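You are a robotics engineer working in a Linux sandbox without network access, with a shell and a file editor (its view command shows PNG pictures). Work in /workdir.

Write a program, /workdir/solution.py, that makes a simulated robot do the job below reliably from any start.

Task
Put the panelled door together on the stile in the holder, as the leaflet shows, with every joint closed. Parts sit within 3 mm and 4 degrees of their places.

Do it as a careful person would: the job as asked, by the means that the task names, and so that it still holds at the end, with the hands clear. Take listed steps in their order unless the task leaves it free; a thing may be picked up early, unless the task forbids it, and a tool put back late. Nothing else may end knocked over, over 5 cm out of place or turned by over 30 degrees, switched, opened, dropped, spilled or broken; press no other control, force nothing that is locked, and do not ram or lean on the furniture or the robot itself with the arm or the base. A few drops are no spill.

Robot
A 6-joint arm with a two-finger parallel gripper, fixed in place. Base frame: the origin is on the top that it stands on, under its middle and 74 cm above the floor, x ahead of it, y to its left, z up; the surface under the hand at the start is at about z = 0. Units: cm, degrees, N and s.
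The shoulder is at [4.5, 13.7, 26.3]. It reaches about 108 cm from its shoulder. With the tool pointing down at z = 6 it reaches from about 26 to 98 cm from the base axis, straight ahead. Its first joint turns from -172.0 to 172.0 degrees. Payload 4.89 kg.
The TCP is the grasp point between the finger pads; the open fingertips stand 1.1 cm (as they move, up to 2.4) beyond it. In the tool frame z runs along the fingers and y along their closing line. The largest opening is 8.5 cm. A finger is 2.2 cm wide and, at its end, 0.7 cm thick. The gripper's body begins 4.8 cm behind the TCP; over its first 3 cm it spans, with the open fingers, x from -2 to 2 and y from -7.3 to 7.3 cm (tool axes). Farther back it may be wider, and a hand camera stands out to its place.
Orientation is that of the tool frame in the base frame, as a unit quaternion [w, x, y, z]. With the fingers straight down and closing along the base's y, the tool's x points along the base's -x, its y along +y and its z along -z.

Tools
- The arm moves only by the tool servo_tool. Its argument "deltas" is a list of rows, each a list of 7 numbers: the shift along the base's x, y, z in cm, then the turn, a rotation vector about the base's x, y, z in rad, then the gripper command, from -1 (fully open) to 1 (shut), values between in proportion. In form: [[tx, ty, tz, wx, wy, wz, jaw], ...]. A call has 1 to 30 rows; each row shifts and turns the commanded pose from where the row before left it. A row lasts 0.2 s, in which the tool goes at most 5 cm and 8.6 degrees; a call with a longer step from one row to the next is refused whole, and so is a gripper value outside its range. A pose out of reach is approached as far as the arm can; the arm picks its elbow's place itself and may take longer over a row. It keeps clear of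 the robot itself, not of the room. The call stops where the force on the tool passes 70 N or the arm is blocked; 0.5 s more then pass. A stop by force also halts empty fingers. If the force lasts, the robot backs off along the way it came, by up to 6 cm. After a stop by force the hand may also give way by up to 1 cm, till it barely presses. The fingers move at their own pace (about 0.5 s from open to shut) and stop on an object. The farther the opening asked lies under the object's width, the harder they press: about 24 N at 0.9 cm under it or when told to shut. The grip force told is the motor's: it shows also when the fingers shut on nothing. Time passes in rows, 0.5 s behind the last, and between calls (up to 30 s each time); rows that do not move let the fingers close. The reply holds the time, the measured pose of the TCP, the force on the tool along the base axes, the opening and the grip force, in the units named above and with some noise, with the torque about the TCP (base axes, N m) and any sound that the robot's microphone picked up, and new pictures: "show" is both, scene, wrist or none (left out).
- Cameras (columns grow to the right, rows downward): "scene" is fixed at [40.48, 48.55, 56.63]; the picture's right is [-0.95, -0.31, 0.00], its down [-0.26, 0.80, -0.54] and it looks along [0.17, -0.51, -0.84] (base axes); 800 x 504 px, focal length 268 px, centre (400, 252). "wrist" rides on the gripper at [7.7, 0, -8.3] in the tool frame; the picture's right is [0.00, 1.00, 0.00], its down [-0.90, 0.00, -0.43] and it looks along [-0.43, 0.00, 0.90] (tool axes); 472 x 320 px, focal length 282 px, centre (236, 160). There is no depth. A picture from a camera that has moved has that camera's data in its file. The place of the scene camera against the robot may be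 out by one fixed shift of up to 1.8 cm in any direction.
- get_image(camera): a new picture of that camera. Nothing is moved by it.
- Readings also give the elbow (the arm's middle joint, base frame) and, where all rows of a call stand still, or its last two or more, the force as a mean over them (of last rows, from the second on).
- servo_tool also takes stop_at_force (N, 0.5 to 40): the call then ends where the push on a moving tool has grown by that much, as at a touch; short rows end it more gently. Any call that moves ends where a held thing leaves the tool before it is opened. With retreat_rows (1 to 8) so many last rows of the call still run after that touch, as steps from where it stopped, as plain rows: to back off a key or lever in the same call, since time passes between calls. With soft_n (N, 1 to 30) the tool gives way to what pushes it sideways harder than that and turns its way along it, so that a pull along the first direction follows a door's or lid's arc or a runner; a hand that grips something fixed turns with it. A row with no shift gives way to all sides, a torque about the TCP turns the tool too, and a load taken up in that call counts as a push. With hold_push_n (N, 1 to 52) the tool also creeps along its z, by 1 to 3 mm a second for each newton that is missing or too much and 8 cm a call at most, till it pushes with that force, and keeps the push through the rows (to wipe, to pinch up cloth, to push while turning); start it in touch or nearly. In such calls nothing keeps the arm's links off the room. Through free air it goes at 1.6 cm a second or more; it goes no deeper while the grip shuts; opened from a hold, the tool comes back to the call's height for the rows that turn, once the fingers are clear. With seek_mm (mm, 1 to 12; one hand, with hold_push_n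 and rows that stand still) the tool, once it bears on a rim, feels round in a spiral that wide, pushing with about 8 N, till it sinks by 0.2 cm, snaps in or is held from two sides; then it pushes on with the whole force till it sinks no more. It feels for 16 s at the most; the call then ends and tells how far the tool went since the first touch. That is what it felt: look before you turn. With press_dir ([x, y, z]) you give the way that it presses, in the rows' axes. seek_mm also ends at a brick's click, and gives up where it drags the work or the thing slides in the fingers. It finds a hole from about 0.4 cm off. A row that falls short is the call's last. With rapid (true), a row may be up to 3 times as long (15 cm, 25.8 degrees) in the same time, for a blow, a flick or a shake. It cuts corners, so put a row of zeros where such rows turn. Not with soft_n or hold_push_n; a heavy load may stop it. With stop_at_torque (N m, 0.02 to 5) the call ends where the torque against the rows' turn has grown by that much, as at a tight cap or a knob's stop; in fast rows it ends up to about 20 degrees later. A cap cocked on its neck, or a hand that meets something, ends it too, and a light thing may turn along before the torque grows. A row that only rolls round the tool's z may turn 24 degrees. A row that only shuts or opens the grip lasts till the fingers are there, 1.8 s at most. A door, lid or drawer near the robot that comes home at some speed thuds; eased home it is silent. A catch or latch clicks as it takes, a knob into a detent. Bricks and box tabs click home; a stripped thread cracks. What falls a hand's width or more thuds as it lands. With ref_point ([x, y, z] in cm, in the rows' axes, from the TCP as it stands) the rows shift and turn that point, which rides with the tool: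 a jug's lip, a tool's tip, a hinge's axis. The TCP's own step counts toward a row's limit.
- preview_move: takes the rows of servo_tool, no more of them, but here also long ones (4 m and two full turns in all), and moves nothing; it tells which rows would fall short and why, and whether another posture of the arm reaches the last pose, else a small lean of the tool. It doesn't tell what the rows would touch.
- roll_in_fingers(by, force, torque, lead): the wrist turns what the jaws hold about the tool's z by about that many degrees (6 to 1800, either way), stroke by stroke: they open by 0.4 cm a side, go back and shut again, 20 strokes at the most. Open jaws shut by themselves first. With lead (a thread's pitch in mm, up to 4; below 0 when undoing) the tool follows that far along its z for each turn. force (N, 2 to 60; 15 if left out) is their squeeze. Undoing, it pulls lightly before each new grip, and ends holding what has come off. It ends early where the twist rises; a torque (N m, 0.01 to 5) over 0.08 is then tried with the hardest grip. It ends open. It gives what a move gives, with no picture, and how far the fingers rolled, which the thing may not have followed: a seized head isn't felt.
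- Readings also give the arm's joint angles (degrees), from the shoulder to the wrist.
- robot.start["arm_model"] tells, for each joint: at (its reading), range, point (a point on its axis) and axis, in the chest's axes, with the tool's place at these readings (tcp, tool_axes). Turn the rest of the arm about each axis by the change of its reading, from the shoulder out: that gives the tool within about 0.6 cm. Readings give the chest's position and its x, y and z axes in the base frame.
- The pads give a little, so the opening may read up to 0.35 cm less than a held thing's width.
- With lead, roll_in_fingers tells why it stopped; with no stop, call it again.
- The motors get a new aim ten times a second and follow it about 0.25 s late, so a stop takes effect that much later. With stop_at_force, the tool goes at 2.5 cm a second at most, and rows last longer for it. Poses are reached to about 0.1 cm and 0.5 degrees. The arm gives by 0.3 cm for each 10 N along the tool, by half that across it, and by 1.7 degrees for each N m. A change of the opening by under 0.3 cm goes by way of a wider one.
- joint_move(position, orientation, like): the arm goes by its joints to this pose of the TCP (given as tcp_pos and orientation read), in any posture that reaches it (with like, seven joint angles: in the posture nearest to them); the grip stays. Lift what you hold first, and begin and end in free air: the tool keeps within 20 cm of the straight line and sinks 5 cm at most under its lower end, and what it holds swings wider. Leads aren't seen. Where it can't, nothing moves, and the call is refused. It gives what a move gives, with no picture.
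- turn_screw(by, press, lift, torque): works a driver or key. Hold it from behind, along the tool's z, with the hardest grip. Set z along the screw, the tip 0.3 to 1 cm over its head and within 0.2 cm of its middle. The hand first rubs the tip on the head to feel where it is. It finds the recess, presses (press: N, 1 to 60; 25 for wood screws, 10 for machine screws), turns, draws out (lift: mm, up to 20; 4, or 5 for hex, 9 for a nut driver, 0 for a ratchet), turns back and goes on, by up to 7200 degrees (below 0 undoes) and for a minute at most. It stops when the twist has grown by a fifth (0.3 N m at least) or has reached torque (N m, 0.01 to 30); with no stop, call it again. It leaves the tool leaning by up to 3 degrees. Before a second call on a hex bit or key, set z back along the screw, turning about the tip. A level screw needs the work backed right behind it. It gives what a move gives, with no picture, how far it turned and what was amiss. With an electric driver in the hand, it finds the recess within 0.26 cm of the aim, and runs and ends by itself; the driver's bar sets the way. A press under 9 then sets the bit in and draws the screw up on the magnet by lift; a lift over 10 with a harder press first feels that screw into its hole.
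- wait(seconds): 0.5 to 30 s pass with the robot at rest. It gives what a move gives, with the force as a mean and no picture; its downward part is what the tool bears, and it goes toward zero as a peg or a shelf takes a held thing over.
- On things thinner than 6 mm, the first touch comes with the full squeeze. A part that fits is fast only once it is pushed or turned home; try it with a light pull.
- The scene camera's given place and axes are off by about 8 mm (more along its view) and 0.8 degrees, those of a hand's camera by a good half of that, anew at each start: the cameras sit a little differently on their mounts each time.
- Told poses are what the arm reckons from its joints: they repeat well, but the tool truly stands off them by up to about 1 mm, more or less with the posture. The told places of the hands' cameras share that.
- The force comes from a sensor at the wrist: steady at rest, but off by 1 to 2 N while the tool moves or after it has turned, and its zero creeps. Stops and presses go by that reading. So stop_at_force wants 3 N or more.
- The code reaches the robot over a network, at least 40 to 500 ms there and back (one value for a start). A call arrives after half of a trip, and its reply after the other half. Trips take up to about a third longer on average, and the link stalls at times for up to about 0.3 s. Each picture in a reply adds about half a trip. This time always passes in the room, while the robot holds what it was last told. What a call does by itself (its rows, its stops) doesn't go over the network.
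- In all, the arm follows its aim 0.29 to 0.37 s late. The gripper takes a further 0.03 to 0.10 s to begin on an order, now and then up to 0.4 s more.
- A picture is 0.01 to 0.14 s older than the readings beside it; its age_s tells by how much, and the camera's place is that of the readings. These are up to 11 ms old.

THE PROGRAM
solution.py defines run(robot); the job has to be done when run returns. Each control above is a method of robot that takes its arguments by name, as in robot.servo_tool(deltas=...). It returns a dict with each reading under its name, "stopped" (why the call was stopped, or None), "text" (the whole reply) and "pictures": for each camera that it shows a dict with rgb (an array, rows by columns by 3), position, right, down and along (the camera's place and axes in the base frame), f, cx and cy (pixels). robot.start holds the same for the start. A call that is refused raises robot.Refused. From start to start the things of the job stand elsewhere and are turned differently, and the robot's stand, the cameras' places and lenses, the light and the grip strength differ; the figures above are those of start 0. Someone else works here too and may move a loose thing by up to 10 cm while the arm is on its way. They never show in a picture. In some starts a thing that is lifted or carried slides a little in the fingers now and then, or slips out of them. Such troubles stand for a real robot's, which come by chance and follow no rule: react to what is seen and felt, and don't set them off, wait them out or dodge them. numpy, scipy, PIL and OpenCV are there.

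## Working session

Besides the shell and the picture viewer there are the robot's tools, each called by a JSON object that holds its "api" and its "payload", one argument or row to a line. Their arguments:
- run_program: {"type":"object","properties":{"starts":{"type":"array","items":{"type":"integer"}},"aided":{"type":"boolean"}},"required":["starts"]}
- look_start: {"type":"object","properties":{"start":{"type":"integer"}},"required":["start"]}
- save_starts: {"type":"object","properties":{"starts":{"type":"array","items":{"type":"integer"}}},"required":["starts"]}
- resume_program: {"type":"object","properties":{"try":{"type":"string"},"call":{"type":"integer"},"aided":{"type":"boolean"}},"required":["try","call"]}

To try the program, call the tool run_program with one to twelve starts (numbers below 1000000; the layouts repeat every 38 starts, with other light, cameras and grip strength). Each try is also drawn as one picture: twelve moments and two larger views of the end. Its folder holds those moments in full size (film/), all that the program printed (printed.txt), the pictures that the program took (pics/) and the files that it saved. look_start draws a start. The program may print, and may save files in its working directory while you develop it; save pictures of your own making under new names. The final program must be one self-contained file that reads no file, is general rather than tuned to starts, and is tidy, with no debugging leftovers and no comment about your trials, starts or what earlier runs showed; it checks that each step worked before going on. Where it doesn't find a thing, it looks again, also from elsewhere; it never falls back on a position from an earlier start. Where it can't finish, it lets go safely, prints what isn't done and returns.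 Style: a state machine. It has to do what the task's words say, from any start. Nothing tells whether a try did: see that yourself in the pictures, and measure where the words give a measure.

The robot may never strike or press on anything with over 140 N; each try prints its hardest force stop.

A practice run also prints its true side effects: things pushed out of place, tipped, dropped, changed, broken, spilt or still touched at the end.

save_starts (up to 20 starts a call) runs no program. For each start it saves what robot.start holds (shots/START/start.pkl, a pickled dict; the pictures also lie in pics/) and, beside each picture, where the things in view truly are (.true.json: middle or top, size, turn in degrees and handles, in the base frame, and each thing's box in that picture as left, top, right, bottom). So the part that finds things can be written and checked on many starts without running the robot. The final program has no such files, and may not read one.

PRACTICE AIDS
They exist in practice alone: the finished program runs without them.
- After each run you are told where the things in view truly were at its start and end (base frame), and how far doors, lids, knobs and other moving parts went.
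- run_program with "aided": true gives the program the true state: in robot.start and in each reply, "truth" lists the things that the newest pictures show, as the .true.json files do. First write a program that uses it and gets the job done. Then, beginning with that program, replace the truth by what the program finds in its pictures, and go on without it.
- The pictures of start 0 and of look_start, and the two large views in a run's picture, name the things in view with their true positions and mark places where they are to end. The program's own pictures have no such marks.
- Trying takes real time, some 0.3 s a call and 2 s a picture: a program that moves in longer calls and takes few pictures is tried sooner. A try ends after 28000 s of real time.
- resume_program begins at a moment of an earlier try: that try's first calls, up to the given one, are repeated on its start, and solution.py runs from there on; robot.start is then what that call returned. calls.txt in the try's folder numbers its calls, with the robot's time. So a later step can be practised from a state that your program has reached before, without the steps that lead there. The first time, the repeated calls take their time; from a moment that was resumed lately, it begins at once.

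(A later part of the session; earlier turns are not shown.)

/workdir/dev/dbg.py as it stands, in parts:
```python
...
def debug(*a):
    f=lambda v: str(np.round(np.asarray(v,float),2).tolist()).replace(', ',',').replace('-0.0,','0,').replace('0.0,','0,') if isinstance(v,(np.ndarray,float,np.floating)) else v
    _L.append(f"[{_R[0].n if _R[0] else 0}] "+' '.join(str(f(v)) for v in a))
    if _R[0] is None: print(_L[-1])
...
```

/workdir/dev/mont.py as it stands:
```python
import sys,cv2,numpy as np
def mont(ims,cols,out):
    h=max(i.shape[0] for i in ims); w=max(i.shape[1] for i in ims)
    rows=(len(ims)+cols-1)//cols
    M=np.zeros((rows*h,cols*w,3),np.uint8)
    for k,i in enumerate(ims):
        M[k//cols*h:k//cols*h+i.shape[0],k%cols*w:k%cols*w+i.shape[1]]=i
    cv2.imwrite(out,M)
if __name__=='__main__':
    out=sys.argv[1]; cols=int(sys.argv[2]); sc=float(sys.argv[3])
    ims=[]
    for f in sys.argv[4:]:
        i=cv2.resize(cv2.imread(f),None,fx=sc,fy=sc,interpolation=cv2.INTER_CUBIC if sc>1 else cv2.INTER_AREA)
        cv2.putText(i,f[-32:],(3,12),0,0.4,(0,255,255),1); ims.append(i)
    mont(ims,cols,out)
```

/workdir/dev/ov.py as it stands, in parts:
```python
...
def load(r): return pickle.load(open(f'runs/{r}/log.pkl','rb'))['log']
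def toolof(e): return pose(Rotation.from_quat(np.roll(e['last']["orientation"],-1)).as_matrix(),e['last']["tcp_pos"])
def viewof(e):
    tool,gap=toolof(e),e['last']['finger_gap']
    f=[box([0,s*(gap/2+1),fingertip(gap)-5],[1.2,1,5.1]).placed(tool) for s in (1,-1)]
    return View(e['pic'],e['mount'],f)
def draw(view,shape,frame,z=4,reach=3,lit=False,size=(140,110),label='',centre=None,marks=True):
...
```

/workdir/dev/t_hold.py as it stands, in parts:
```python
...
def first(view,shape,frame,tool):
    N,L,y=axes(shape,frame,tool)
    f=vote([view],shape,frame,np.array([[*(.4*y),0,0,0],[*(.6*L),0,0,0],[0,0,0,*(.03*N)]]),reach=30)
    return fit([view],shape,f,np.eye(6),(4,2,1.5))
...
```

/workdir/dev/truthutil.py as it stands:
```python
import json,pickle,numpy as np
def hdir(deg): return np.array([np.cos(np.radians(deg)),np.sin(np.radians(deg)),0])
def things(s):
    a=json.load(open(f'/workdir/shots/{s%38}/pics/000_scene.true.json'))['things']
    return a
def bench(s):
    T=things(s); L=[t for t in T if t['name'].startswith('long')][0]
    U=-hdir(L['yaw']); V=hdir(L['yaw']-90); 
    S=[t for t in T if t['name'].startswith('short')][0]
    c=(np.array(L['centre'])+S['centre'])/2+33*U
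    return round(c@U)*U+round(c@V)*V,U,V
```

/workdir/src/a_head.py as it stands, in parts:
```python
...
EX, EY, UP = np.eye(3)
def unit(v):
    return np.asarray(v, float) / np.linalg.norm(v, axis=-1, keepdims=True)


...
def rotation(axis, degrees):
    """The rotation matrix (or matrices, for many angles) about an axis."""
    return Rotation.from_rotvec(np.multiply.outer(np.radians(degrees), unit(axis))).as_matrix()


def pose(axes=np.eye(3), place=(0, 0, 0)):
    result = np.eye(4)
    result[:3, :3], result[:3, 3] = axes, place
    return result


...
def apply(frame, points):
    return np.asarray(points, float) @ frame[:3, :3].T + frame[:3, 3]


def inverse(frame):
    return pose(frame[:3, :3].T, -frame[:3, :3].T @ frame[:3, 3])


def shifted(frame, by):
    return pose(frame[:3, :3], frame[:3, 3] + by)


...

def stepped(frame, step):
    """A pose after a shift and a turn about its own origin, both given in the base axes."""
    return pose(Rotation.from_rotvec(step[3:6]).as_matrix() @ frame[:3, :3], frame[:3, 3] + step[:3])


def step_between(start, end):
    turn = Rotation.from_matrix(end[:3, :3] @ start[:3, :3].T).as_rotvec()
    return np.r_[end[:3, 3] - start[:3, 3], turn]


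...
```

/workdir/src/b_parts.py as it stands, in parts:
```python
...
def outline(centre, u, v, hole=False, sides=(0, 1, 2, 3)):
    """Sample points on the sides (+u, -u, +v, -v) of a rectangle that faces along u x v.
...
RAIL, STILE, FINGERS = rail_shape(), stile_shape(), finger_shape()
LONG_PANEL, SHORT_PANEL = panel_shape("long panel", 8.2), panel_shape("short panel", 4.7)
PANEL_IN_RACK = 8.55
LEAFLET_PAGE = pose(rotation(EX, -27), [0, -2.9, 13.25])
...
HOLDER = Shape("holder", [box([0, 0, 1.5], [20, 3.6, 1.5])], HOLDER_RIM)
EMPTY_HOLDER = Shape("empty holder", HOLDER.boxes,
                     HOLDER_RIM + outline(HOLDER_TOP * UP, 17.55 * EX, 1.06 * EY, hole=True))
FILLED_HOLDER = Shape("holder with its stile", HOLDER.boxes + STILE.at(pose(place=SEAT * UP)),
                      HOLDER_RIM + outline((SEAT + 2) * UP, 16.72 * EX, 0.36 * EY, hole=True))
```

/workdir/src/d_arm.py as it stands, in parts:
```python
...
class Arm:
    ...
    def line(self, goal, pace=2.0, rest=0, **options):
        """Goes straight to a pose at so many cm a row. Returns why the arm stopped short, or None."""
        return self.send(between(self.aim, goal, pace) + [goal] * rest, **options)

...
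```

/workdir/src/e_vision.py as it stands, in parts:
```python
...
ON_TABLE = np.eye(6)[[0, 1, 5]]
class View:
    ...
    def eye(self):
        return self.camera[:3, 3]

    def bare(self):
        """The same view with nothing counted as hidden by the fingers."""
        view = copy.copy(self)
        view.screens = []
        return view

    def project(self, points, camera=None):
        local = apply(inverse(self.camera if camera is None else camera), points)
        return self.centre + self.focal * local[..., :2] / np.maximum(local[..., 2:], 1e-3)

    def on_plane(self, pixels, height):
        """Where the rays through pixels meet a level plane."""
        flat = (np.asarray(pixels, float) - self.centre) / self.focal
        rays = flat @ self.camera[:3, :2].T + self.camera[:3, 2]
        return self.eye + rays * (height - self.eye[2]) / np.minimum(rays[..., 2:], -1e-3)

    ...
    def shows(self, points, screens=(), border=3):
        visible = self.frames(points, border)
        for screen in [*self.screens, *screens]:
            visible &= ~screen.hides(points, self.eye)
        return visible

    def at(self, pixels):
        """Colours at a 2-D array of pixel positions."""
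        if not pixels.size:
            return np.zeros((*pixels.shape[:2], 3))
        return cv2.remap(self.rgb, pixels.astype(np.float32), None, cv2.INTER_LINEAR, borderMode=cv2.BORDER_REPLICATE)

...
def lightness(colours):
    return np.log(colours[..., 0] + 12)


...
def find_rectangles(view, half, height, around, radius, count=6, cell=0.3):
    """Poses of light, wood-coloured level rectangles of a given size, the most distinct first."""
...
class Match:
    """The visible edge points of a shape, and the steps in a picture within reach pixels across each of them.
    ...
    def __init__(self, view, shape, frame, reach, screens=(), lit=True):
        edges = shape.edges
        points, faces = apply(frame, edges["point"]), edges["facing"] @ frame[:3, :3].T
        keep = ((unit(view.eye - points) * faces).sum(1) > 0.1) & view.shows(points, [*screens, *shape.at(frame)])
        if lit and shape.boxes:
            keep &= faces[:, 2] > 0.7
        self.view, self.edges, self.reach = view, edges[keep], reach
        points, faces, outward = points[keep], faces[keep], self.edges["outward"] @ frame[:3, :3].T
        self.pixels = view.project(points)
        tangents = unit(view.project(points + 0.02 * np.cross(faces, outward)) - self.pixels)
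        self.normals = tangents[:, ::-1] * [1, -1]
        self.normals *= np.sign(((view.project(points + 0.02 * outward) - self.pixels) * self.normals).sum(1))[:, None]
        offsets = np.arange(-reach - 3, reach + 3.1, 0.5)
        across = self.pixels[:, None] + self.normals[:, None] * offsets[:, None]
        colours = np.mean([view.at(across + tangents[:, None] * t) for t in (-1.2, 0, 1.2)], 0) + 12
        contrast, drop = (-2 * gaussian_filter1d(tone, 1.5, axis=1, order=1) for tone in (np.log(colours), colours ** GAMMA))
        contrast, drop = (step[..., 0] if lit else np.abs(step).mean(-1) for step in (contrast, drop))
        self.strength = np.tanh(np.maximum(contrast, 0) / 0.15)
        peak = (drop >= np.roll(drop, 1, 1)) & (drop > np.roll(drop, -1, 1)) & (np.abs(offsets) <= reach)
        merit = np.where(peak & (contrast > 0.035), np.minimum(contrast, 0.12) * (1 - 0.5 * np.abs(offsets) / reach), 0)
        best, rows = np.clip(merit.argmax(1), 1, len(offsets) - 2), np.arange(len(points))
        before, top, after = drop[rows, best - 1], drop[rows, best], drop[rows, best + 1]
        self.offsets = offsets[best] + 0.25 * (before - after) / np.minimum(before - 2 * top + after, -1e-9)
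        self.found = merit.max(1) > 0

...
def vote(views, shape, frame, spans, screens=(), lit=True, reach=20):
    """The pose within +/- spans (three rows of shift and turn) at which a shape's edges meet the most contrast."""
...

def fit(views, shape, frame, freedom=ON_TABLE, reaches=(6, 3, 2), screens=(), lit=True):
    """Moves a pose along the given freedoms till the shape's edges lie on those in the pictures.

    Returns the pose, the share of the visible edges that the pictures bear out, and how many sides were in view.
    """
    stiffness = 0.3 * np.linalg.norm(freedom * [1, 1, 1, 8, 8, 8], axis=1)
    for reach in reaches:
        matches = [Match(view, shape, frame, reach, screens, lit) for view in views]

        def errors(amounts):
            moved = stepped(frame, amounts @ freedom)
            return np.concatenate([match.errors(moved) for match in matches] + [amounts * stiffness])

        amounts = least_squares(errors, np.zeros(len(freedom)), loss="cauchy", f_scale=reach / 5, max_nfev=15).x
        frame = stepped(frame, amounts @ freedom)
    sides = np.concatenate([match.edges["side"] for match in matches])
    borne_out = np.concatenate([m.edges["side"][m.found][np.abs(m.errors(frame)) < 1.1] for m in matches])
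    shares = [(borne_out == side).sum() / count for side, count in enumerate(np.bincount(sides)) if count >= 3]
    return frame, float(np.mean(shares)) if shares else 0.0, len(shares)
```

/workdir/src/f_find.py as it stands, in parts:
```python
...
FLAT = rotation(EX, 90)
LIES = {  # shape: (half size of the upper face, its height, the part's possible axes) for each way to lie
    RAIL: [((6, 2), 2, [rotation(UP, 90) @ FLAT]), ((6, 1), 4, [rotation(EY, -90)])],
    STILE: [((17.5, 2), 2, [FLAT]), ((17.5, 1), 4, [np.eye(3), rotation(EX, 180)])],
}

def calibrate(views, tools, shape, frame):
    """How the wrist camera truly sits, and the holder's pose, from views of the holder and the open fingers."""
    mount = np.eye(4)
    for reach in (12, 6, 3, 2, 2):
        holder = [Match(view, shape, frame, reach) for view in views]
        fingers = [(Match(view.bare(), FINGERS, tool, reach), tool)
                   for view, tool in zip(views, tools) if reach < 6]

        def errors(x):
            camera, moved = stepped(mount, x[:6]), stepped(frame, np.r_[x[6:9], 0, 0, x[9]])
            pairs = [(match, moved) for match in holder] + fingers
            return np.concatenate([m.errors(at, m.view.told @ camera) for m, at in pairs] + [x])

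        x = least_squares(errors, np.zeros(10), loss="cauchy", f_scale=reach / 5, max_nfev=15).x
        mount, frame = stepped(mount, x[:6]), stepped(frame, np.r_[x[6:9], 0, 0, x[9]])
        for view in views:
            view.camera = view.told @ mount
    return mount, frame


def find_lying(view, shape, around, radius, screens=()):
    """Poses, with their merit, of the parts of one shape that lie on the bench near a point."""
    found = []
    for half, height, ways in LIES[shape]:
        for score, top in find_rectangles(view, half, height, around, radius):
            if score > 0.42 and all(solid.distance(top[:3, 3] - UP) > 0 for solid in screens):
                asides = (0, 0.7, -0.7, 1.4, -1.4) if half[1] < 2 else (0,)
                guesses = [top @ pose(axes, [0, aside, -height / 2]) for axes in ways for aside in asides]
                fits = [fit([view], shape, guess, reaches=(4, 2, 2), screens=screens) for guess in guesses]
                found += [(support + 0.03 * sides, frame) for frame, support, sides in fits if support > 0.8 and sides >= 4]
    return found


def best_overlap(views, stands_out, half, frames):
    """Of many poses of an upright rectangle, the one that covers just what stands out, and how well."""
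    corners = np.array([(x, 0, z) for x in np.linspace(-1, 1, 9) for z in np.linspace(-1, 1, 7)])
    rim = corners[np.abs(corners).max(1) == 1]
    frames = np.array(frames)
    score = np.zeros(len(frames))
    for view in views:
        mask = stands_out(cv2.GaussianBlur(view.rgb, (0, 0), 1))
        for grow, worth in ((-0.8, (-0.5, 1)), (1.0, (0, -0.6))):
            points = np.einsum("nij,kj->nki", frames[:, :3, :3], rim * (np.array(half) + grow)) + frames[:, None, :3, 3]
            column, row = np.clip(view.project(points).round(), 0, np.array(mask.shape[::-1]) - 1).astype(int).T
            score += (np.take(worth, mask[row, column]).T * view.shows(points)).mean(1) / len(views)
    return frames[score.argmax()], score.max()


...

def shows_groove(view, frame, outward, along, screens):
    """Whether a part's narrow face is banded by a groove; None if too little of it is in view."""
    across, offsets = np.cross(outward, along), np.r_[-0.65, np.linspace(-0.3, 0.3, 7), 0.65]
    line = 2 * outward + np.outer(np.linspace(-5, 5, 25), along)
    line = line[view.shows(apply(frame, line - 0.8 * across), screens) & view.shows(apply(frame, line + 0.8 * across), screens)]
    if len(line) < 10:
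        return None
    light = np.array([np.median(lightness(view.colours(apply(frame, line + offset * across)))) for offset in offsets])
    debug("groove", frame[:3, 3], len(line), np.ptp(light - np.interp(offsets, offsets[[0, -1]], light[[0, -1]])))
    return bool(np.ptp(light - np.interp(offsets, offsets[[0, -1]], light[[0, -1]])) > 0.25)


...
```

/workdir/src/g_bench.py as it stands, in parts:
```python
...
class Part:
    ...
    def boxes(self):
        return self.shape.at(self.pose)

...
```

```bash
cd /workdir && nproc && cat > dev/t_cal3.py <<'E'
exec(open('dev/ov.py').read())
import multiprocessing as mp
def cal(views,tools,shape,frame,zw,bw,fing=True):
    mount=np.eye(4); bias=0
    for reach in (12,6,3,2,2):
        holder=[Match(v,shape,frame,reach) for v in views]
        fingers=[(Match(v.bare(),FINGERS,t,reach),t) for v,t in zip(views,tools) if reach<6 and fing]
        def errors(x):
            camera,moved=stepped(mount,x[:6]),stepped(frame,np.r_[x[6:9],0,0,x[9]])
            return np.concatenate([m.errors(moved,m.view.told@camera)+x[10] for m in holder]+[m.errors(at,m.view.told@camera) for m,at in fingers]+[x[:10],[zw*moved[2,3],bw*x[10]]*np.ones((30,1))/1][:1]+[np.tile([zw*moved[2,3],bw*x[10]],100)])
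        x=least_squares(errors,np.zeros(11),loss='cauchy',f_scale=reach/5,max_nfev=15).x
        mount,frame=stepped(mount,x[:6]),stepped(frame,np.r_[x[6:9],0,0,x[9]])
        for v in views: v.camera=v.told@mount
    return mount,frame,x[10]
def one(r):
    s=int(r.split('start')[1]); L=load(r); c,U,V=tu.bench(s)
    n=int([l for l in open(f'runs/{r}/debug.txt') if 'calibrated' in l][0].split(']')[0][1:]); k=int([l for l in open(f'runs/{r}/debug.txt') if 'calibrated' in l][0].split()[2])
    E=[e for e in L if e['n']<=n and e['cam']=='wrist'][-k:]; out=[]
    H=[e['holder'] for e in L if e['n']>n][0]; H=shifted(H,-H[2,3]*UP)
    for zw,bw in ((0,10),(10,10),(10,0),(0,0)):
        views=[viewof(e) for e in E]
        for v in views: v.camera=v.told
        m,f,b=cal(views,[toolof(e) for e in E],HOLDER,H,zw,bw)
        errs=[];sup=[]
        for e in L:
            if e['cam']=='wrist' and e['tag'].startswith(('choose','take')):
                e=dict(e,mount=m); v=viewof(e)
                for t in e['truth']:
                    if 'rail' in t['name'] and t['centre'][2]<1.1 and np.linalg.norm(v.eye-t['centre'])<28 and v.shows(np.array([t['centre']]),border=50)[0]:
                        p=pose(rotation(UP,t['yaw'])@FLAT,np.array(t['centre'])+f[2,3]*UP); q,su,_=fit([v],RAIL,p); errs.append(np.linalg.norm((q-p)[:2,3])); sup.append(su)
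        out.append([*((f[:3,3]-c)@np.c_[U,V,UP]),b,np.mean(errs),np.mean(sup)])
    return r,np.array(out)
R=sorted(x.split('/')[1] for x in glob.glob('runs/03[12]_*'))
res=mp.Pool().map(one,R)
np.set_printoptions(precision=2,suppress=True,linewidth=200)
for r,o in res: print(r[9:],*o)
print(np.sqrt(np.mean([o**2 for _,o in res],0)).round(3).tolist())
E
OMP_NUM_THREADS=1 python3 dev/t_cal3.py
```

```text
2
0 [-0.    0.16 -0.07  0.    0.17  0.98] [-0.01  0.16 -0.01 -0.    0.16  0.98] [-0.01  0.16 -0.   -0.02  0.16  0.98] [-0.    0.16 -0.08  0.05  0.17  0.97]
1 [-0.03 -0.1  -0.08  0.    0.1   0.89] [-0.04 -0.08 -0.    0.    0.11  0.89] [-0.04 -0.08 -0.    0.09  0.11  0.92] [-0.04 -0.1  -0.14  0.07  0.1   0.93]
11 [ 0.07 -0.14 -0.07  0.     nan   nan] [ 0.03 -0.12 -0.    0.     nan   nan] [ 0.04 -0.11 -0.    0.16   nan   nan] [ 0.07 -0.14 -0.09  0.15   nan   nan]
9 [-0.09  0.16 -0.03  0.    0.25  0.91] [-0.09  0.16 -0.    0.    0.25  0.91] [-0.08  0.17 -0.    0.2   0.27  0.92] [-0.1   0.18 -0.1   0.22  0.21  0.92]
10 [ 0.13 -0.02 -0.01  0.    0.18  0.94] [ 0.13 -0.02 -0.    0.    0.18  0.94] [ 0.13 -0.02 -0.    0.03  0.18  0.94] [ 0.13 -0.02 -0.02  0.05  0.18  0.94]
11 [ 0.05 -0.14 -0.11  0.    0.14  0.96] [ 0.04 -0.1  -0.    0.    0.1   0.97] [ 0.04 -0.1  -0.    0.16  0.11  0.97] [ 0.07 -0.14 -0.09  0.17  0.16  0.97]
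12 [-0.07  0.09 -0.06  0.    0.13  0.97] [-0.08  0.09 -0.   -0.    0.12  0.97] [-0.08  0.09 -0.   -0.02  0.12  0.97] [-0.07  0.09 -0.06  0.04  0.14  0.97]
13 [-0.06  0.04 -0.05  0.    0.07  0.9 ] [-0.06  0.04 -0.    0.    0.09  0.89] [-0.06  0.04 -0.    0.02  0.09  0.89] [-0.05  0.03 -0.09  0.04  0.07  0.9 ]
14 [ 0.11 -0.09 -0.04  0.    0.18  0.97] [ 0.11 -0.09 -0.    0.    0.18  0.96] [ 0.11 -0.09 -0.    0.08  0.18  0.97] [ 0.11 -0.09 -0.07  0.13  0.17  0.97]
2 [ 0.05 -0.07 -0.09  0.    0.1   0.95] [ 0.03 -0.09 -0.01  0.    0.16  0.94] [ 0.03 -0.09 -0.01  0.03  0.16  0.95] [ 0.05 -0.07 -0.1   0.02  0.09  0.95]
3 [ 0.16 -0.08  0.18 -0.     nan   nan] [ 0.14 -0.09  0.   -0.     nan   nan] [ 0.13 -0.1   0.   -0.12   nan   nan] [ 0.15 -0.04 -0.08 -0.11   nan   nan]
4 [ 0.04  0.16 -0.03  0.    0.21  0.94] [ 0.04  0.16 -0.    0.    0.2   0.94] [ 0.04  0.16 -0.    0.03  0.2   0.94] [ 0.03  0.15 -0.17  0.08  0.15  0.94]
5 [ 0.13 -0.02 -0.    0.    0.16  0.95] [ 0.13 -0.02 -0.    0.    0.16  0.95] [ 0.13 -0.02 -0.    0.06  0.17  0.95] [ 0.11 -0.01 -0.07  0.08  0.14  0.96]
6 [-0.06  0.14 -0.11  0.    0.25  0.96] [-0.05  0.15 -0.    0.    0.27  0.96] [-0.05  0.15 -0.    0.05  0.27  0.96] [-0.06  0.14 -0.12  0.05  0.25  0.96]
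7 [-0.13 -0.01 -0.19  0.    0.18  0.96] [-0.11 -0.04 -0.    0.    0.33  0.85] [-0.1  -0.04 -0.    0.1   0.32  0.83] [-0.13 -0.01 -0.2   0.14  0.18  0.96]
8 [-0.05 -0.04 -0.11  0.    0.07  0.99] [-0.01 -0.04 -0.    0.    0.3   0.89] [-0.01 -0.04 -0.    0.01  0.3   0.89] [-0.05 -0.03 -0.16  0.1   0.06  0.99]
[[0.088, 0.104, 0.093, 0.001, nan, nan], [0.08, 0.103, 0.003, 0.001, nan, nan], [0.08, 0.103, 0.003, 0.094, nan, nan], [0.086, 0.104, 0.113, 0.108, nan, nan]]
numpy/_core/fromnumeric.py:3860: RuntimeWarning: Mean of empty slice.
  return _methods._mean(a, axis=axis, dtype=dtype,
numpy/_core/_methods.py:144: RuntimeWarning: invalid value encountered in scalar divide
  ret = ret.dtype.type(ret / rcount)
numpy/_core/fromnumeric.py:3860: RuntimeWarning: Mean of empty slice.
  return _methods._mean(a, axis=axis, dtype=dtype,
numpy/_core/_methods.py:144: RuntimeWarning: invalid value encountered in scalar divide
  ret = ret.dtype.type(ret / rcount)
```

```bash
cd /workdir && cat > dev/t_fit.py <<'E'
exec(open('dev/ov.py').read())
import multiprocessing as mp
def truepose(t,z):
    R=rotation(UP,t['yaw'])@(FLAT if t['tilt']>45 else np.eye(3)); return pose(R,np.array(t['centre'])+z*UP)
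def one(r):
    rng=np.random.default_rng(0); out=[]
    for e in load(r):
        if e['cam']=='wrist' and e['tag'].startswith(('choose','take')):
            v=viewof(e); H=e['holder']
            for t in e['truth']:
                sh=RAIL if 'rail' in t['name'] else STILE if 'stile' in t['name'] else None
                if sh and t['centre'][2]<(1.1 if sh is RAIL else 3.3) and np.linalg.norm(v.eye-t['centre'])<(28 if sh is RAIL else 34) and v.shows(np.array([t['centre']]),border=60)[0]:
                    p=truepose(t,H[2,3]); sc=HOLDER.at(H); res=[]
                    for i in range(6):
                        q=stepped(p,rng.uniform(-1,1,6)*[.35,.35,0,0,0,.03 if sh is RAIL else .012]*(i>0))
                        res.append(fit([v],sh,q,reaches=REACH,screens=sc))
                    b=max(res,key=lambda x:x[1])
                    for q,s,_ in res:
                        d=step_between(b[0],q); out.append((sh is RAIL)+2*(t['tilt']<45)+0j+1j*(np.linalg.norm(d[:3])>.08 or abs(d[5])>.01)); out[-1]=(out[-1].real,out[-1].imag,s,b[1],int(r.split('t')[-1]),e['n'])
    return out
R=sorted(x.split('/')[1] for x in glob.glob('runs/03[12]_*'))
for REACH in eval(sys.argv[1]):
    o=np.array(sum(mp.Pool().map(one,R),[]))
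    for k,n in enumerate(('flat stile','rail','standing')):
        a=o[o[:,0]==k]; print(REACH,n,len(a),'bad',a[:,1].mean().round(3),'best support pct',np.percentile(a[:,3],[0,5,25,50]).round(2),'bad sup',np.percentile(np.r_[0,a[a[:,1]>0,2]],[50,100]).round(2),sorted({(int(x[4]),int(x[5])) for x in a if x[3]<.65})[:6])
E
export OMP_NUM_THREADS=1; python3 dev/t_fit.py '[(4,2),(6,3,2)]'; python3 - <<'E'
s=open('src/e_vision.py').read()
s=s.replace("""        merit = np.where(peak""","""        peak &= drop >= 0.4 * lit * (drop * peak).max(1, keepdims=True)
        merit = np.where(peak""")
open('src/e_vision.py','w').write(s)
E
python3 dev/t_fit.py '[(4,2),(6,3,2),(9,4,2)]'
```

```text
(4, 2) flat stile 294 bad 0.126 best support pct [0.75 0.99 1.   1.  ] bad sup [0.97 1.  ] []
(4, 2) rail 870 bad 0.21 best support pct [0.78 0.84 0.94 0.96] bad sup [0.57 0.83] []
(4, 2) standing 324 bad 0.373 best support pct [0.17 0.21 0.7  0.75] bad sup [0.37 1.  ] [(6, 433), (6, 435), (6, 437), (7, 100), (10, 384), (10, 386)]
(6, 3, 2) flat stile 294 bad 0.095 best support pct [0.75 0.99 1.   1.  ] bad sup [1. 1.] []
(6, 3, 2) rail 870 bad 0.079 best support pct [0.78 0.83 0.94 0.96] bad sup [0.59 0.8 ] []
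(6, 3, 2) standing 324 bad 0.293 best support pct [0.18 0.25 0.7  0.78] bad sup [0.72 1.  ] [(6, 433), (6, 435), (6, 437), (7, 100), (10, 384), (10, 386)]
(4, 2) flat stile 294 bad 0.109 best support pct [0.75 0.99 1.   1.  ] bad sup [0.98 1.  ] []
(4, 2) rail 870 bad 0.179 best support pct [0.78 0.84 0.94 0.96] bad sup [0.57 0.83] []
(4, 2) standing 324 bad 0.37 best support pct [0.17 0.21 0.7  0.75] bad sup [0.37 1.  ] [(6, 433), (6, 435), (6, 437), (7, 100), (10, 384), (10, 386)]
(6, 3, 2) flat stile 294 bad 0.068 best support pct [0.75 0.99 1.   1.  ] bad sup [1. 1.] []
(6, 3, 2) rail 870 bad 0.045 best support pct [0.78 0.83 0.94 0.96] bad sup [0.55 0.77] []
(6, 3, 2) standing 324 bad 0.287 best support pct [0.18 0.27 0.7  0.78] bad sup [0.72 1.  ] [(6, 433), (6, 435), (6, 437), (7, 100), (10, 384), (10, 386)]
(9, 4, 2) flat stile 294 bad 0.071 best support pct [0.75 0.99 1.   1.  ] bad sup [1. 1.] []
(9, 4, 2) rail 870 bad 0.01 best support pct [0.78 0.83 0.94 0.96] bad sup [0.75 0.77] []
(9, 4, 2) standing 324 bad 0.29 best support pct [0.22 0.27 0.7  0.77] bad sup [0.93 1.  ] [(6, 433), (6, 435), (6, 437), (7, 100), (10, 384), (10, 386)]
```

```bash
cd /workdir && export OMP_NUM_THREADS=1; sed -i "s/(np.linalg.norm(d\[:3\])>.08 or/(np.linalg.norm(d[:3] if sh is RAIL else np.cross(d[:3],q[:3,0]))>.08 or/; s/if e\['cam'\]=='wrist' and e\['tag'\]/if e['cam']=='wrist' and e['n']<140 and e['tag']/" dev/t_fit.py; python3 dev/t_fit.py '[(6,3,2),(9,4,2)]'; cat > /tmp/t.py <<'E'
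exec(open('dev/ov.py').read())
L=load('032_start3'); e=[e for e in L if e['n']==18][0]; v=viewof(e); H=e['holder']
print([t for t in e['truth'] if 'stile' in t['name']])
yaw=lambda f: round(np.degrees(np.arctan2(f[1,0],f[0,0]))%180,1)
for s,f in find_rectangles(v,(17.5,1),4,v.on_plane(v.centre,0),42): print(round(s,2),f[:3,3].round(1),yaw(f))
ims=[]
for s,f in sorted(find_lying(v,STILE,v.on_plane(v.centre,0),42,HOLDER.at(H)),key=lambda x:-x[0]):
    print(round(s,2),f[:3,3].round(1),yaw(f),f[2,2].round())
    if f[2,3]>1.5: ims.append(draw(v,STILE,f,z=3,lit=True,size=(240,150),marks=len(ims)<3))
mont(ims[:2],2,'view/a.png')
E
python3 /tmp/t.py | cut -c1-400
```

```text
(6, 3, 2) flat stile 84 bad 0.012 best support pct [0.75 0.75 1.   1.  ] bad sup [0.28 0.56] []
(6, 3, 2) rail 852 bad 0.041 best support pct [0.78 0.83 0.94 0.96] bad sup [0.53 0.75] []
(6, 3, 2) standing 276 bad 0.022 best support pct [0.52 0.66 0.73 0.97] bad sup [0.22 0.38] [(7, 100), (13, 26)]
(9, 4, 2) flat stile 84 bad 0.0 best support pct [0.75 0.75 1.   1.  ] bad sup [0. 0.] []
(9, 4, 2) rail 852 bad 0.006 best support pct [0.78 0.83 0.94 0.96] bad sup [0.75 0.75] []
(9, 4, 2) standing 276 bad 0.004 best support pct [0.52 0.66 0.73 0.97] bad sup [0.24 0.49] [(7, 100), (13, 26)]
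[{'name': 'door stile', 'centre': [44.0, -17.0, 1.0], 'size': [35.0, 2.0, 4.0], 'yaw': -173.0, 'tilt': 90, 'foot_top_z': [0.0, 2.0]}, {'name': 'door stile', 'centre': [51.8, -25.1, 2.0], 'size': [35.0, 2.0, 4.0], 'yaw': -1.0, 'tilt': 0, 'foot_top_z': [0.0, 4.0]}]
0.58 [ 52.  -25.2   4. ] 0.0
0.55 [ 47.2 -27.9   4. ] 0.0
0.55 [ 49.  -32.4   4. ] 0.0
0.54 [ 45.1 -31.8   4. ] 3.0
0.53 [ 49.6 -28.2   4. ] 0.0
0.51 [ 44.8 -28.2   4. ] 177.0
1.24 [ 51.9 -25.2   2. ] 179.0 1.0
1.12 [ 51.9 -25.2   2. ] 179.0 -1.0
```

View /workdir/view/a.png

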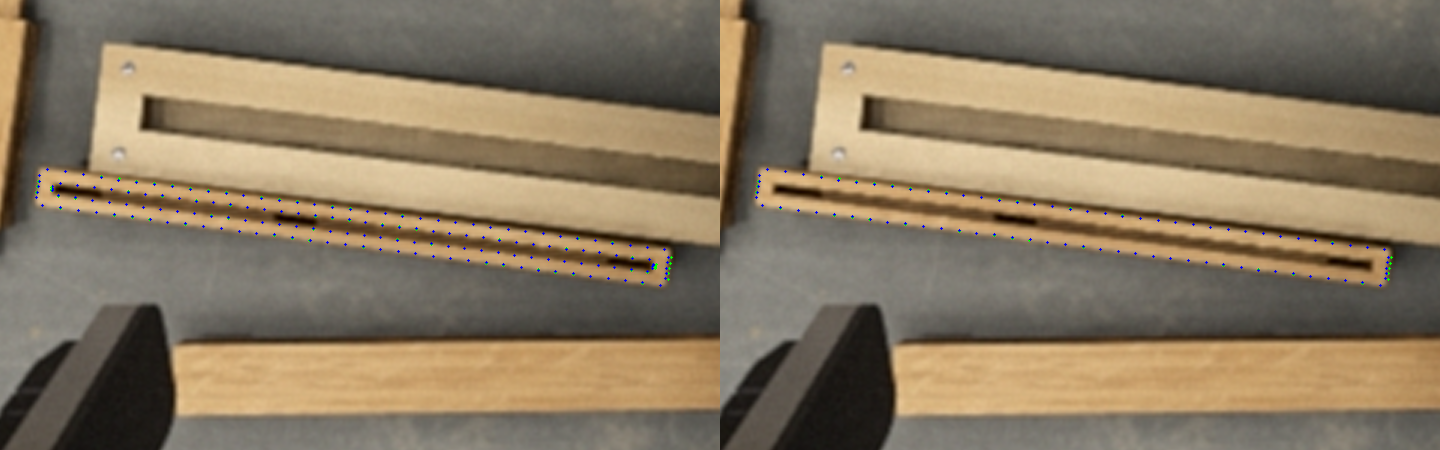

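```bash
cd /workdir && export OMP_NUM_THREADS=1; cat > /tmp/t.py <<'E'
exec(open('dev/ov.py').read())
L=load('032_start3'); e=[e for e in L if e['n']==18][0]; H=e['holder']; m=e['mount']; ims=[]
for e in L:
    if e['n'] in (4,6,8,10):
        v=viewof(dict(e,mount=m)); ims.append(draw(v,HOLDER,H,z=1.3,lit=True,size=(360,240)))
        print(fit([v],HOLDER,H,reaches=(2,))[1])
ims.append(draw(v.bare(),FINGERS,toolof(L[4]),z=1.3,lit=True,size=(360,240),centre=(236,210)))
e=[e for e in L if e['n']==30][0]; v=viewof(e); ims.append(draw(v,STILE,pose(rotation(UP,-1),(51.9,-25.2,2)),z=1.3,lit=True,size=(360,240)))
mont(ims,3,'view/a.png')
E
python3 /tmp/t.py | cut -c1-400
```

```text
1.0
0.9777777777777779
0.9222222222222222
0.7708333333333334
```

View /workdir/view/a.png

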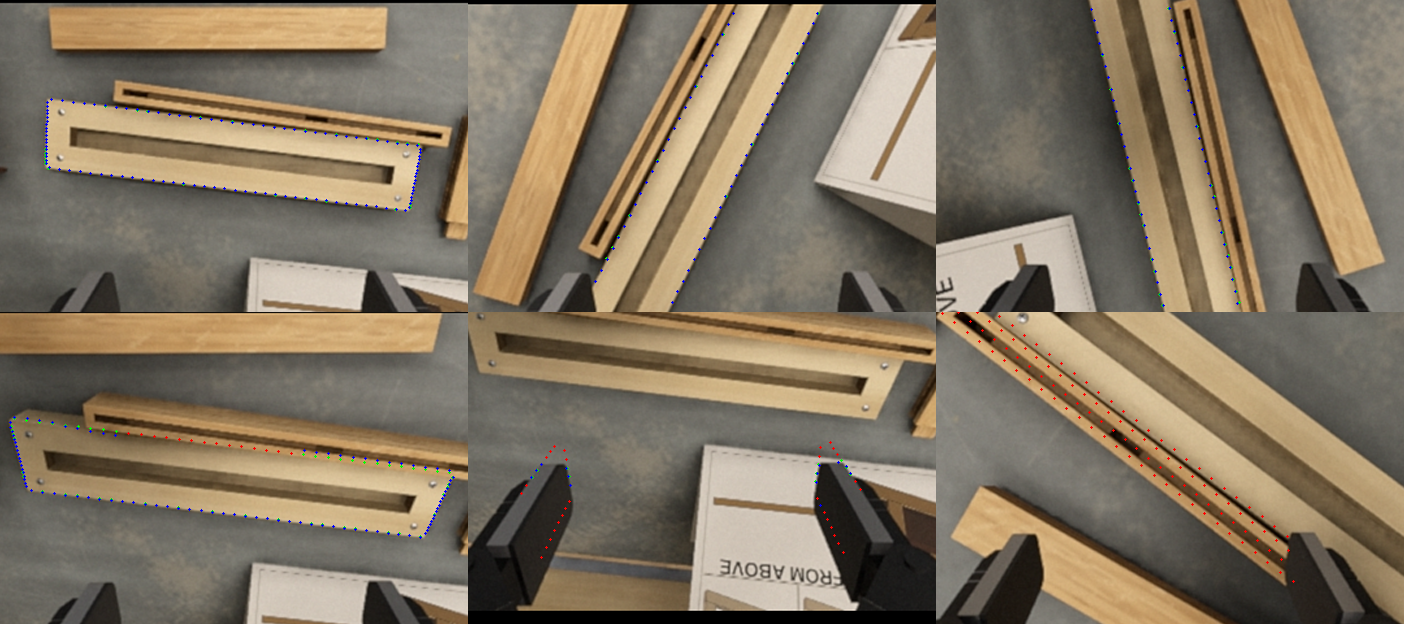

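```bash
cd /workdir && export OMP_NUM_THREADS=1; python3 - <<'E'
s=open('src/f_find.py').read()
a=s.index('def calibrate'); b=s.index('def find_lying')
s=s[:a]+'''def calibrate(views, tools, shape, frame):
    """How the wrist camera truly sits, and the holder's pose, from views of the holder and the open fingers."""
    riding, fingers = [view.relative_to(tool) for view, tool in zip(views, tools)], np.eye(4)
    for span in (1.1, 0.5):
        fingers = vote(riding, FINGERS, fingers, span * np.eye(6)[:3], reach=int(45 * span))
    mount = inverse(fingers @ riding[0].told) @ riding[0].told
    for reach in (14, 7, 3, 2, 2):
        for view in views + riding:
            view.camera = view.told @ mount
        holder = [Match(view, shape, frame, reach) for view in views]
        pads = [(Match(view, FINGERS, np.eye(4), min(reach, 3)), np.eye(4)) for view in riding]

        def errors(x):
            camera, moved = stepped(mount, x[:6]), stepped(frame, np.r_[x[6:9], 0, 0, x[9]])
            pairs = [(match, moved) for match in holder] + pads
            return np.concatenate([m.errors(at, m.view.told @ camera) for m, at in pairs] + [x])

        x = least_squares(errors, np.zeros(10), loss="cauchy", f_scale=reach / 5, max_nfev=15).x
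        mount, frame = stepped(mount, x[:6]), stepped(frame, np.r_[x[6:9], 0, 0, x[9]])
    return mount, frame


'''+s[b:]
open('src/f_find.py','w').write(s)
s=open('src/e_vision.py').read()
a=s.index('    def bare'); b=s.index('    def project')
s=s[:a]+'''    def relative_to(self, tool):
        """The same picture with its told place given in the tool's frame, and nothing counted as hidden."""
        view = copy.copy(self)
        view.camera = view.told = inverse(tool) @ self.told
        view.screens = []
        return view

'''+s[b:]
open('src/e_vision.py','w').write(s)
E
cat > dev/t_cal3.py <<'E'
exec(open('dev/ov.py').read())
import multiprocessing as mp
def one(r):
    s=int(r.split('start')[1]); L=load(r); c,U,V=tu.bench(s); line=[l for l in open(f'runs/{r}/debug.txt') if 'calibrated' in l][-1]
    n=int(line.split(']')[0][1:]); k=int(line.split()[2]); SH=EMPTY_HOLDER if float(line.split()[4])>float(line.split()[5]) else FILLED_HOLDER
    E=[e for e in L if e['n']<=n and e['cam']=='wrist'][-k:]; out=[]; tools=[toolof(e) for e in E]
    e1=[e for e in L if e['n']>n][0]; H=E[-1]['holder']
    for sh in (None,HOLDER,SH):
        views=[viewof(e) for e in E]
        m,f=calibrate(views,tools,sh,H) if sh else (e1['mount'],e1['holder'])
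        rid=[v.relative_to(t) for v,t in zip(views,tools)]
        for v in rid: v.camera=v.told@m
        fs=fit(rid,FINGERS,np.eye(4),ON_TABLE*1e-6,reaches=(2,))[1]
        P={}
        for e in L:
            if e['cam']=='wrist' and e['tag'].startswith(('choose','take','survey')):
                e=dict(e,mount=m); v=viewof(e)
                for t in e['truth']:
                    if 'rail' in t['name'] and t['centre'][2]<1.1 and np.linalg.norm(v.eye-t['centre'])<58 and v.shows(np.array([t['centre']]),border=50)[0]:
                        p=pose(rotation(UP,t['yaw'])@FLAT,np.array(t['centre'])+f[2,3]*UP); q,su,_=fit([v],RAIL,p,reaches=(9,4,2))
                        if su>.75: P.setdefault(tuple(t['centre']),[]).append(q[:2,3])
        sc=np.sqrt(np.mean([0]+[np.sum((p-np.mean(l,0))**2) for l in P.values() for p in l]))
        out.append([*((f[:3,3]-c)@np.c_[U,V,UP]),np.degrees(f[:3,0]@V),fs,sc])
    return r,np.array(out)
R=sorted(x.split('/')[1] for x in glob.glob('runs/'+sys.argv[1]))
res=mp.Pool().map(one,R)
for r,o in res: print(r[9:],*[str((100*x).round().astype(int).tolist()).replace(' ','') for x in o])
print(np.sqrt(np.mean([o**2 for _,o in res],0)).round(3).tolist())
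E
python3 dev/t_cal3.py '03[12]_*'
```

```text
0 [0,16,-7,-2,58,10] [0,16,-7,-2,58,10] [-1,15,-8,2,60,10]
1 [-3,-10,-8,20,30,8] [-1,-7,-12,0,44,11] [0,-8,-14,-9,47,11]
11 [5,-18,-16,-7,27,3] [6,-16,-16,14,49,12] [7,-16,-17,23,49,15]
9 [-9,16,-3,-56,38,19] [-9,19,-5,-13,58,9] [-12,16,-6,-3,56,9]
10 [13,-2,-1,2,47,7] [16,-1,-3,-3,64,8] [16,-3,-5,-37,58,8]
11 [8,-13,-6,-27,44,6] [7,-15,-14,0,48,8] [7,-15,-16,4,47,8]
12 [-7,9,-6,-7,51,10] [-7,9,-6,-7,52,10] [-7,9,-6,-7,52,10]
13 [-6,4,-5,-2,56,7] [-6,4,-5,-3,56,8] [-6,3,-4,-1,56,8]
14 [11,-9,-4,6,64,7] [11,-9,-4,6,64,7] [11,-9,-6,-3,63,6]
2 [5,-6,-11,-3,48,5] [6,-5,-9,8,56,8] [6,-4,-9,18,57,8]
3 [13,-9,-4,-32,20,8] [15,-3,-6,-8,75,2] [15,-2,-6,-11,74,2]
4 [4,16,-3,-7,59,9] [4,16,-3,-7,59,9] [4,14,-2,-6,59,9]
5 [13,-2,-1,-20,61,8] [14,-2,-4,-19,66,9] [13,-2,-3,-33,67,9]
6 [-6,14,-11,2,58,8] [-6,14,-11,2,58,8] [-6,14,-11,4,58,8]
7 [-13,-1,-19,14,40,12] [-16,3,-6,42,63,8] [-15,4,-8,54,61,10]
8 [-5,-4,-11,-20,32,7] [-7,-4,-19,-18,41,9] [-6,-4,-18,-21,41,9]
[[0.085, 0.107, 0.087, 0.201, 0.477, 0.091], [0.096, 0.106, 0.093, 0.138, 0.576, 0.088], [0.097, 0.101, 0.099, 0.209, 0.571, 0.091]]
```

```bash
cd /workdir && cp -r src src_bak_038 && python3 - <<'E'
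import re
def sub(path,old,new,count=1):
    s=open(path).read(); assert old in s,(path,old); open(path,'w').write(s.replace(old,new,count))
def cut(path,a,b,new):
    s=open(path).read(); i=s.index(a); j=s.index(b,i) if b else len(s); open(path,'w').write(s[:i]+new+s[j:])

# geometry: stepped works on many poses
cut('src/a_head.py','def stepped','def step_between','''def stepped(frame, step):
    """A pose after a shift and a turn about its own origin, both given in the base axes; or many of each."""
    result = np.array(frame, float)
    result[..., :3, :3] = Rotation.from_rotvec(step[..., 3:]).as_matrix() @ frame[..., :3, :3]
    result[..., :3, 3] += step[..., :3]
    return result


''')
sub('src/e_vision.py','reaches=(6, 3, 2)','reaches=(9, 4, 2)')
s=open('src/e_vision.py').read()
s=s.rstrip('\n')+'''


def search(maps, judge, edges, start, spans, count=6000):
    """Tries random poses within +/- spans of a start, then more and more closely round the best of them.

    maps pairs views with an array of their size; judge scores its values just inside and outside the edges.
    Returns the best pose and its score.
    """
    random = np.random.default_rng(0)
    frames = np.tile(start, (count, 1, 1))
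    for share, margin in ((1, 1.0), (0.25, 0.8), (0.15, 0.6), (0.1, 0.45), (0.05, 0.35), (0.025, 0.3), (0.012, 0.3)):
        frames = stepped(frames, random.uniform(-share, share, (len(frames), len(spans))) @ spans)
        pairs = edges["point"] + np.multiply.outer([-margin, margin], edges["outward"])
        points = pairs[:, None] @ frames[:, :3, :3].transpose(0, 2, 1) + frames[:, None, :3, 3]
        score = np.zeros(len(frames))
        for view, values in maps:
            pixels = np.clip(view.project(points) + 1.5, 0, np.array(values.shape[::-1]) + 1).astype(int)
            inside, outside = np.pad(values, 1, constant_values=np.nan)[pixels[..., 1], pixels[..., 0]]
            score += np.nan_to_num(judge(inside, outside)).mean(1) / len(maps)
        frames = np.repeat(frames[np.argsort(-score)[:50]], 25, axis=0)
    return frames[0], score.max()


'''
open('src/e_vision.py','w').write(s)
sub('src/e_vision.py','''    def at(self, pixels):''','''    def open_pixels(self, screens):
        """A mask of the pixels through which the bench is seen past the fingers and the screens."""
        return self.shows(self.on_plane(np.indices(self.rgb.shape[1::-1]).T, 0), screens)

    def at(self, pixels):''')

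cut('src/f_find.py','def best_overlap','def shows_groove','''def find_leaning(views, shape, screens):
    """Poses, with their merit, of parts of one shape that lie anyhow, as on top of something."""
    maps = [(view, np.where(view.open_pixels(()), lightness(view.rgb), np.nan)) for view in views]
    guesses, tried, found = [], [], []
    for view, (half, height, ways) in itertools.product(views, LIES[shape]):
        for score, top in find_rectangles(view, half, height + 1, view.on_plane(view.centre, 0), 36, count=10):
            unexplained = view.shows(apply(top, np.outer(np.linspace(-half[0], half[0], 9), EX)), screens).mean()
            guesses.append((score + 0.3 * unexplained, top @ pose(ways[0], -height / 2 * UP), view.eye))
    for _, guess, eye in sorted(guesses, key=lambda item: -item[0]):
        seeing = [pair for pair in maps if pair[0].frames(guess[:3, 3], 25)]
        if len(seeing) < 2 or len(tried) > 11 or any(np.abs(guess - other).max() < 0.9 for other in tried):
            continue
        tried.append(guess)
        edges = shape.edges[shape.edges["facing"] @ guess[2, :3] > 0.7][::2]
        spans = np.diag([1.5, 1.5, 0, 0.35, 0.35, 0.1])
        spans[2, :3] = 2.5 * unit(eye - guess[:3, 3])
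        frame, _ = search(seeing, lambda inside, outside: np.tanh(4 * (inside - outside)), edges, guess, spans)
        frame, support, _ = fit([view for view, _ in seeing], shape, frame, np.eye(6), (3, 2, 2), screens)
        debug("leaning", shape.name, len(seeing), support, frame[:3, 3], frame[2, :3])
        if support > 0.65:
            found.append((support, frame))
    return found


def tints(view, percentile):
    """The red, green and blue of a picture as multiples of its usual colour."""
    rgb = cv2.GaussianBlur(view.rgb, (0, 0), 1) + 4
    return np.moveaxis(rgb / np.percentile(rgb[::4, ::4], percentile, axis=(0, 1)), -1, 0)


def walnut(view):
    red, green, _ = tints(view, 50)
    return (red > 1.26 * green) & (green < 1.0) & (red > 0.25)


def paper(view):
    red, _, blue = tints(view, 40)
    return (blue > 1.45) & (blue > 0.85 * red)


def find_board(maps, half, start, spans, count=6000):
    """The pose of a thin rectangle that covers just the ones of the maps, and how well it does."""
    edges = np.concatenate(outline(np.zeros(3), half[0] * EX, half[2] * UP))[2::4]
    return search(maps, lambda inside, outside: 1.5 * inside - 0.5 - 0.6 * (outside > 0), edges, start, spans, count)


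def walnut_places(views, screens, height):
    """The middles of the patches of walnut colour that the screens do not explain, the largest first."""
    points = np.zeros((0, 3))
    for view in views:
        mask = cv2.morphologyEx((walnut(view) & view.open_pixels(screens)).astype(np.uint8), cv2.MORPH_OPEN, np.ones((5, 5)))
        points = np.vstack([points, view.on_plane(np.argwhere(mask[::5, ::5])[:, ::-1] * 5, height)])
    return points


def find_racked(views, shape, rack):
    """The pose of a panel that stands in the rack, or None."""
    maps = [(view, walnut(view).astype(float)) for view in views]
    frame, score = find_board(maps, shape.boxes[0].half, shifted(rack, PANEL_IN_RACK * UP), ON_TABLE * [9, 9, 0, 0, 0, 1.6])
    frame = vote(views, shape, frame, ON_TABLE * [1.2, 1.2, 0, 0, 0, 0.15], lit=False)
    frame, support, sides = fit(views, shape, frame, reaches=(2, 1.5), lit=False)
    debug("panel", shape.name, score, support, sides)
    return frame if score > 0.3 and support > 0.6 and sides >= 3 else None


''')
E
cat > dev/t_rack.py <<'E'
exec(open('dev/ov.py').read())
import multiprocessing as mp
D=[]
def debug(*a): D.append(a)
def one(r):
    s=int(r.split('start')[1]); L=load(r); c,U,V=tu.bench(s); out=[]; N={e['n']:e for e in L}
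    ns=sorted({int(l.split(']')[0][1:]) for l in open(f'runs/{r}/debug.txt') if '] panel' in l})[:4]
    for n in ns:
        E=[e for e in L if e['n']<=n][-2:]; views=[viewof(e) for e in E]; H=E[0]['holder']; rack=pose(H[:3,:3],c-33*U+[2,-2,H[2,3]])
        for sh in (LONG_PANEL,SHORT_PANEL):
            t=[t for t in E[1]['truth'] if t['name'][:4]==sh.name[:4] and abs(t['centre'][2]-8.55)<.2]
            f=find_racked(views,sh,rack); out.append((s,n,sh is LONG_PANEL,bool(t),f is not None,D[-1][2],D[-1][3],np.linalg.norm((f[:3,3]-t[0]['centre'])[:2]) if t and f is not None else 0))
    lf=[]
    for l in open(f'runs/{r}/debug.txt'):
        if '] leaflet' in l:
            e=N[int(l.split(']')[0][1:])]; v=viewof(e); x=(22,-22,0,40,-40)[len(lf)]; T=[t for q in L for t in q['truth'] if t['name']=='leaflet']
            f,sc=find_board([(v,paper(v).astype(float))],[21,0,14.85],e['holder']@pose(rotation(UP,180),[x,-24,0])@LEAFLET_PAGE,ON_TABLE*[22,22,0,0,0,.5])
            lf.append((round(float(sc),2),T and round(float(np.linalg.norm(((f@inverse(LEAFLET_PAGE))[:3,3]-T[0]['centre'])[:2])),1)))
    return out,(s,lf)
R=sorted(x.split('/')[1] for x in glob.glob('runs/'+sys.argv[1]))
res=mp.Pool().map(one,R); o=np.array(sum([a for a,b in res],[]),float)
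print(*[b for a,b in res])
g=o[(o[:,3]>0)&(o[:,4]>0)]; print(len(o),len(g),np.percentile(g[:,5:],[0,10,50,100],axis=0).round(2).T.tolist())
print(o[(o[:,3]!=o[:,4])|(o[:,7]>.4)].round(2).tolist())
E
export OMP_NUM_THREADS=1; time python3 dev/t_rack.py '03[12]_*'
```

```text
(0, [(0.82, 1.0)]) (1, [(0.78, 1.2)]) (11, [(0.74, 2.1)]) (9, [(0.84, 1.0)]) (10, [(0.65, 1.3)]) (11, [(0.72, 2.1)]) (12, [(0.79, 1.6)]) (13, [(0.64, 1.2)]) (14, [(0.77, 1.6)]) (2, [(0.67, 1.6)]) (3, [(0.7, 1.2), (0.22, 75.4), (0.58, 1.7)]) (4, [(0.78, 1.2)]) (5, [(0.81, 1.2)]) (6, [(0.78, 1.5)]) (7, [(0.77, 1.5)]) (8, [(0.8, 1.4)])
100 84 [[0.33, 0.52, 0.7, 0.89], [0.66, 0.81, 0.94, 1.0], [0.01, 0.05, 0.13, 9.69]]
[[5.0, 181.0, 0.0, 1.0, 1.0, 0.61, 0.66, 9.69], [7.0, 240.0, 0.0, 1.0, 0.0, 0.61, 0.58, 0.0]]
real	0m8.093s
user	0m13.787s
sys	0m1.262s
```

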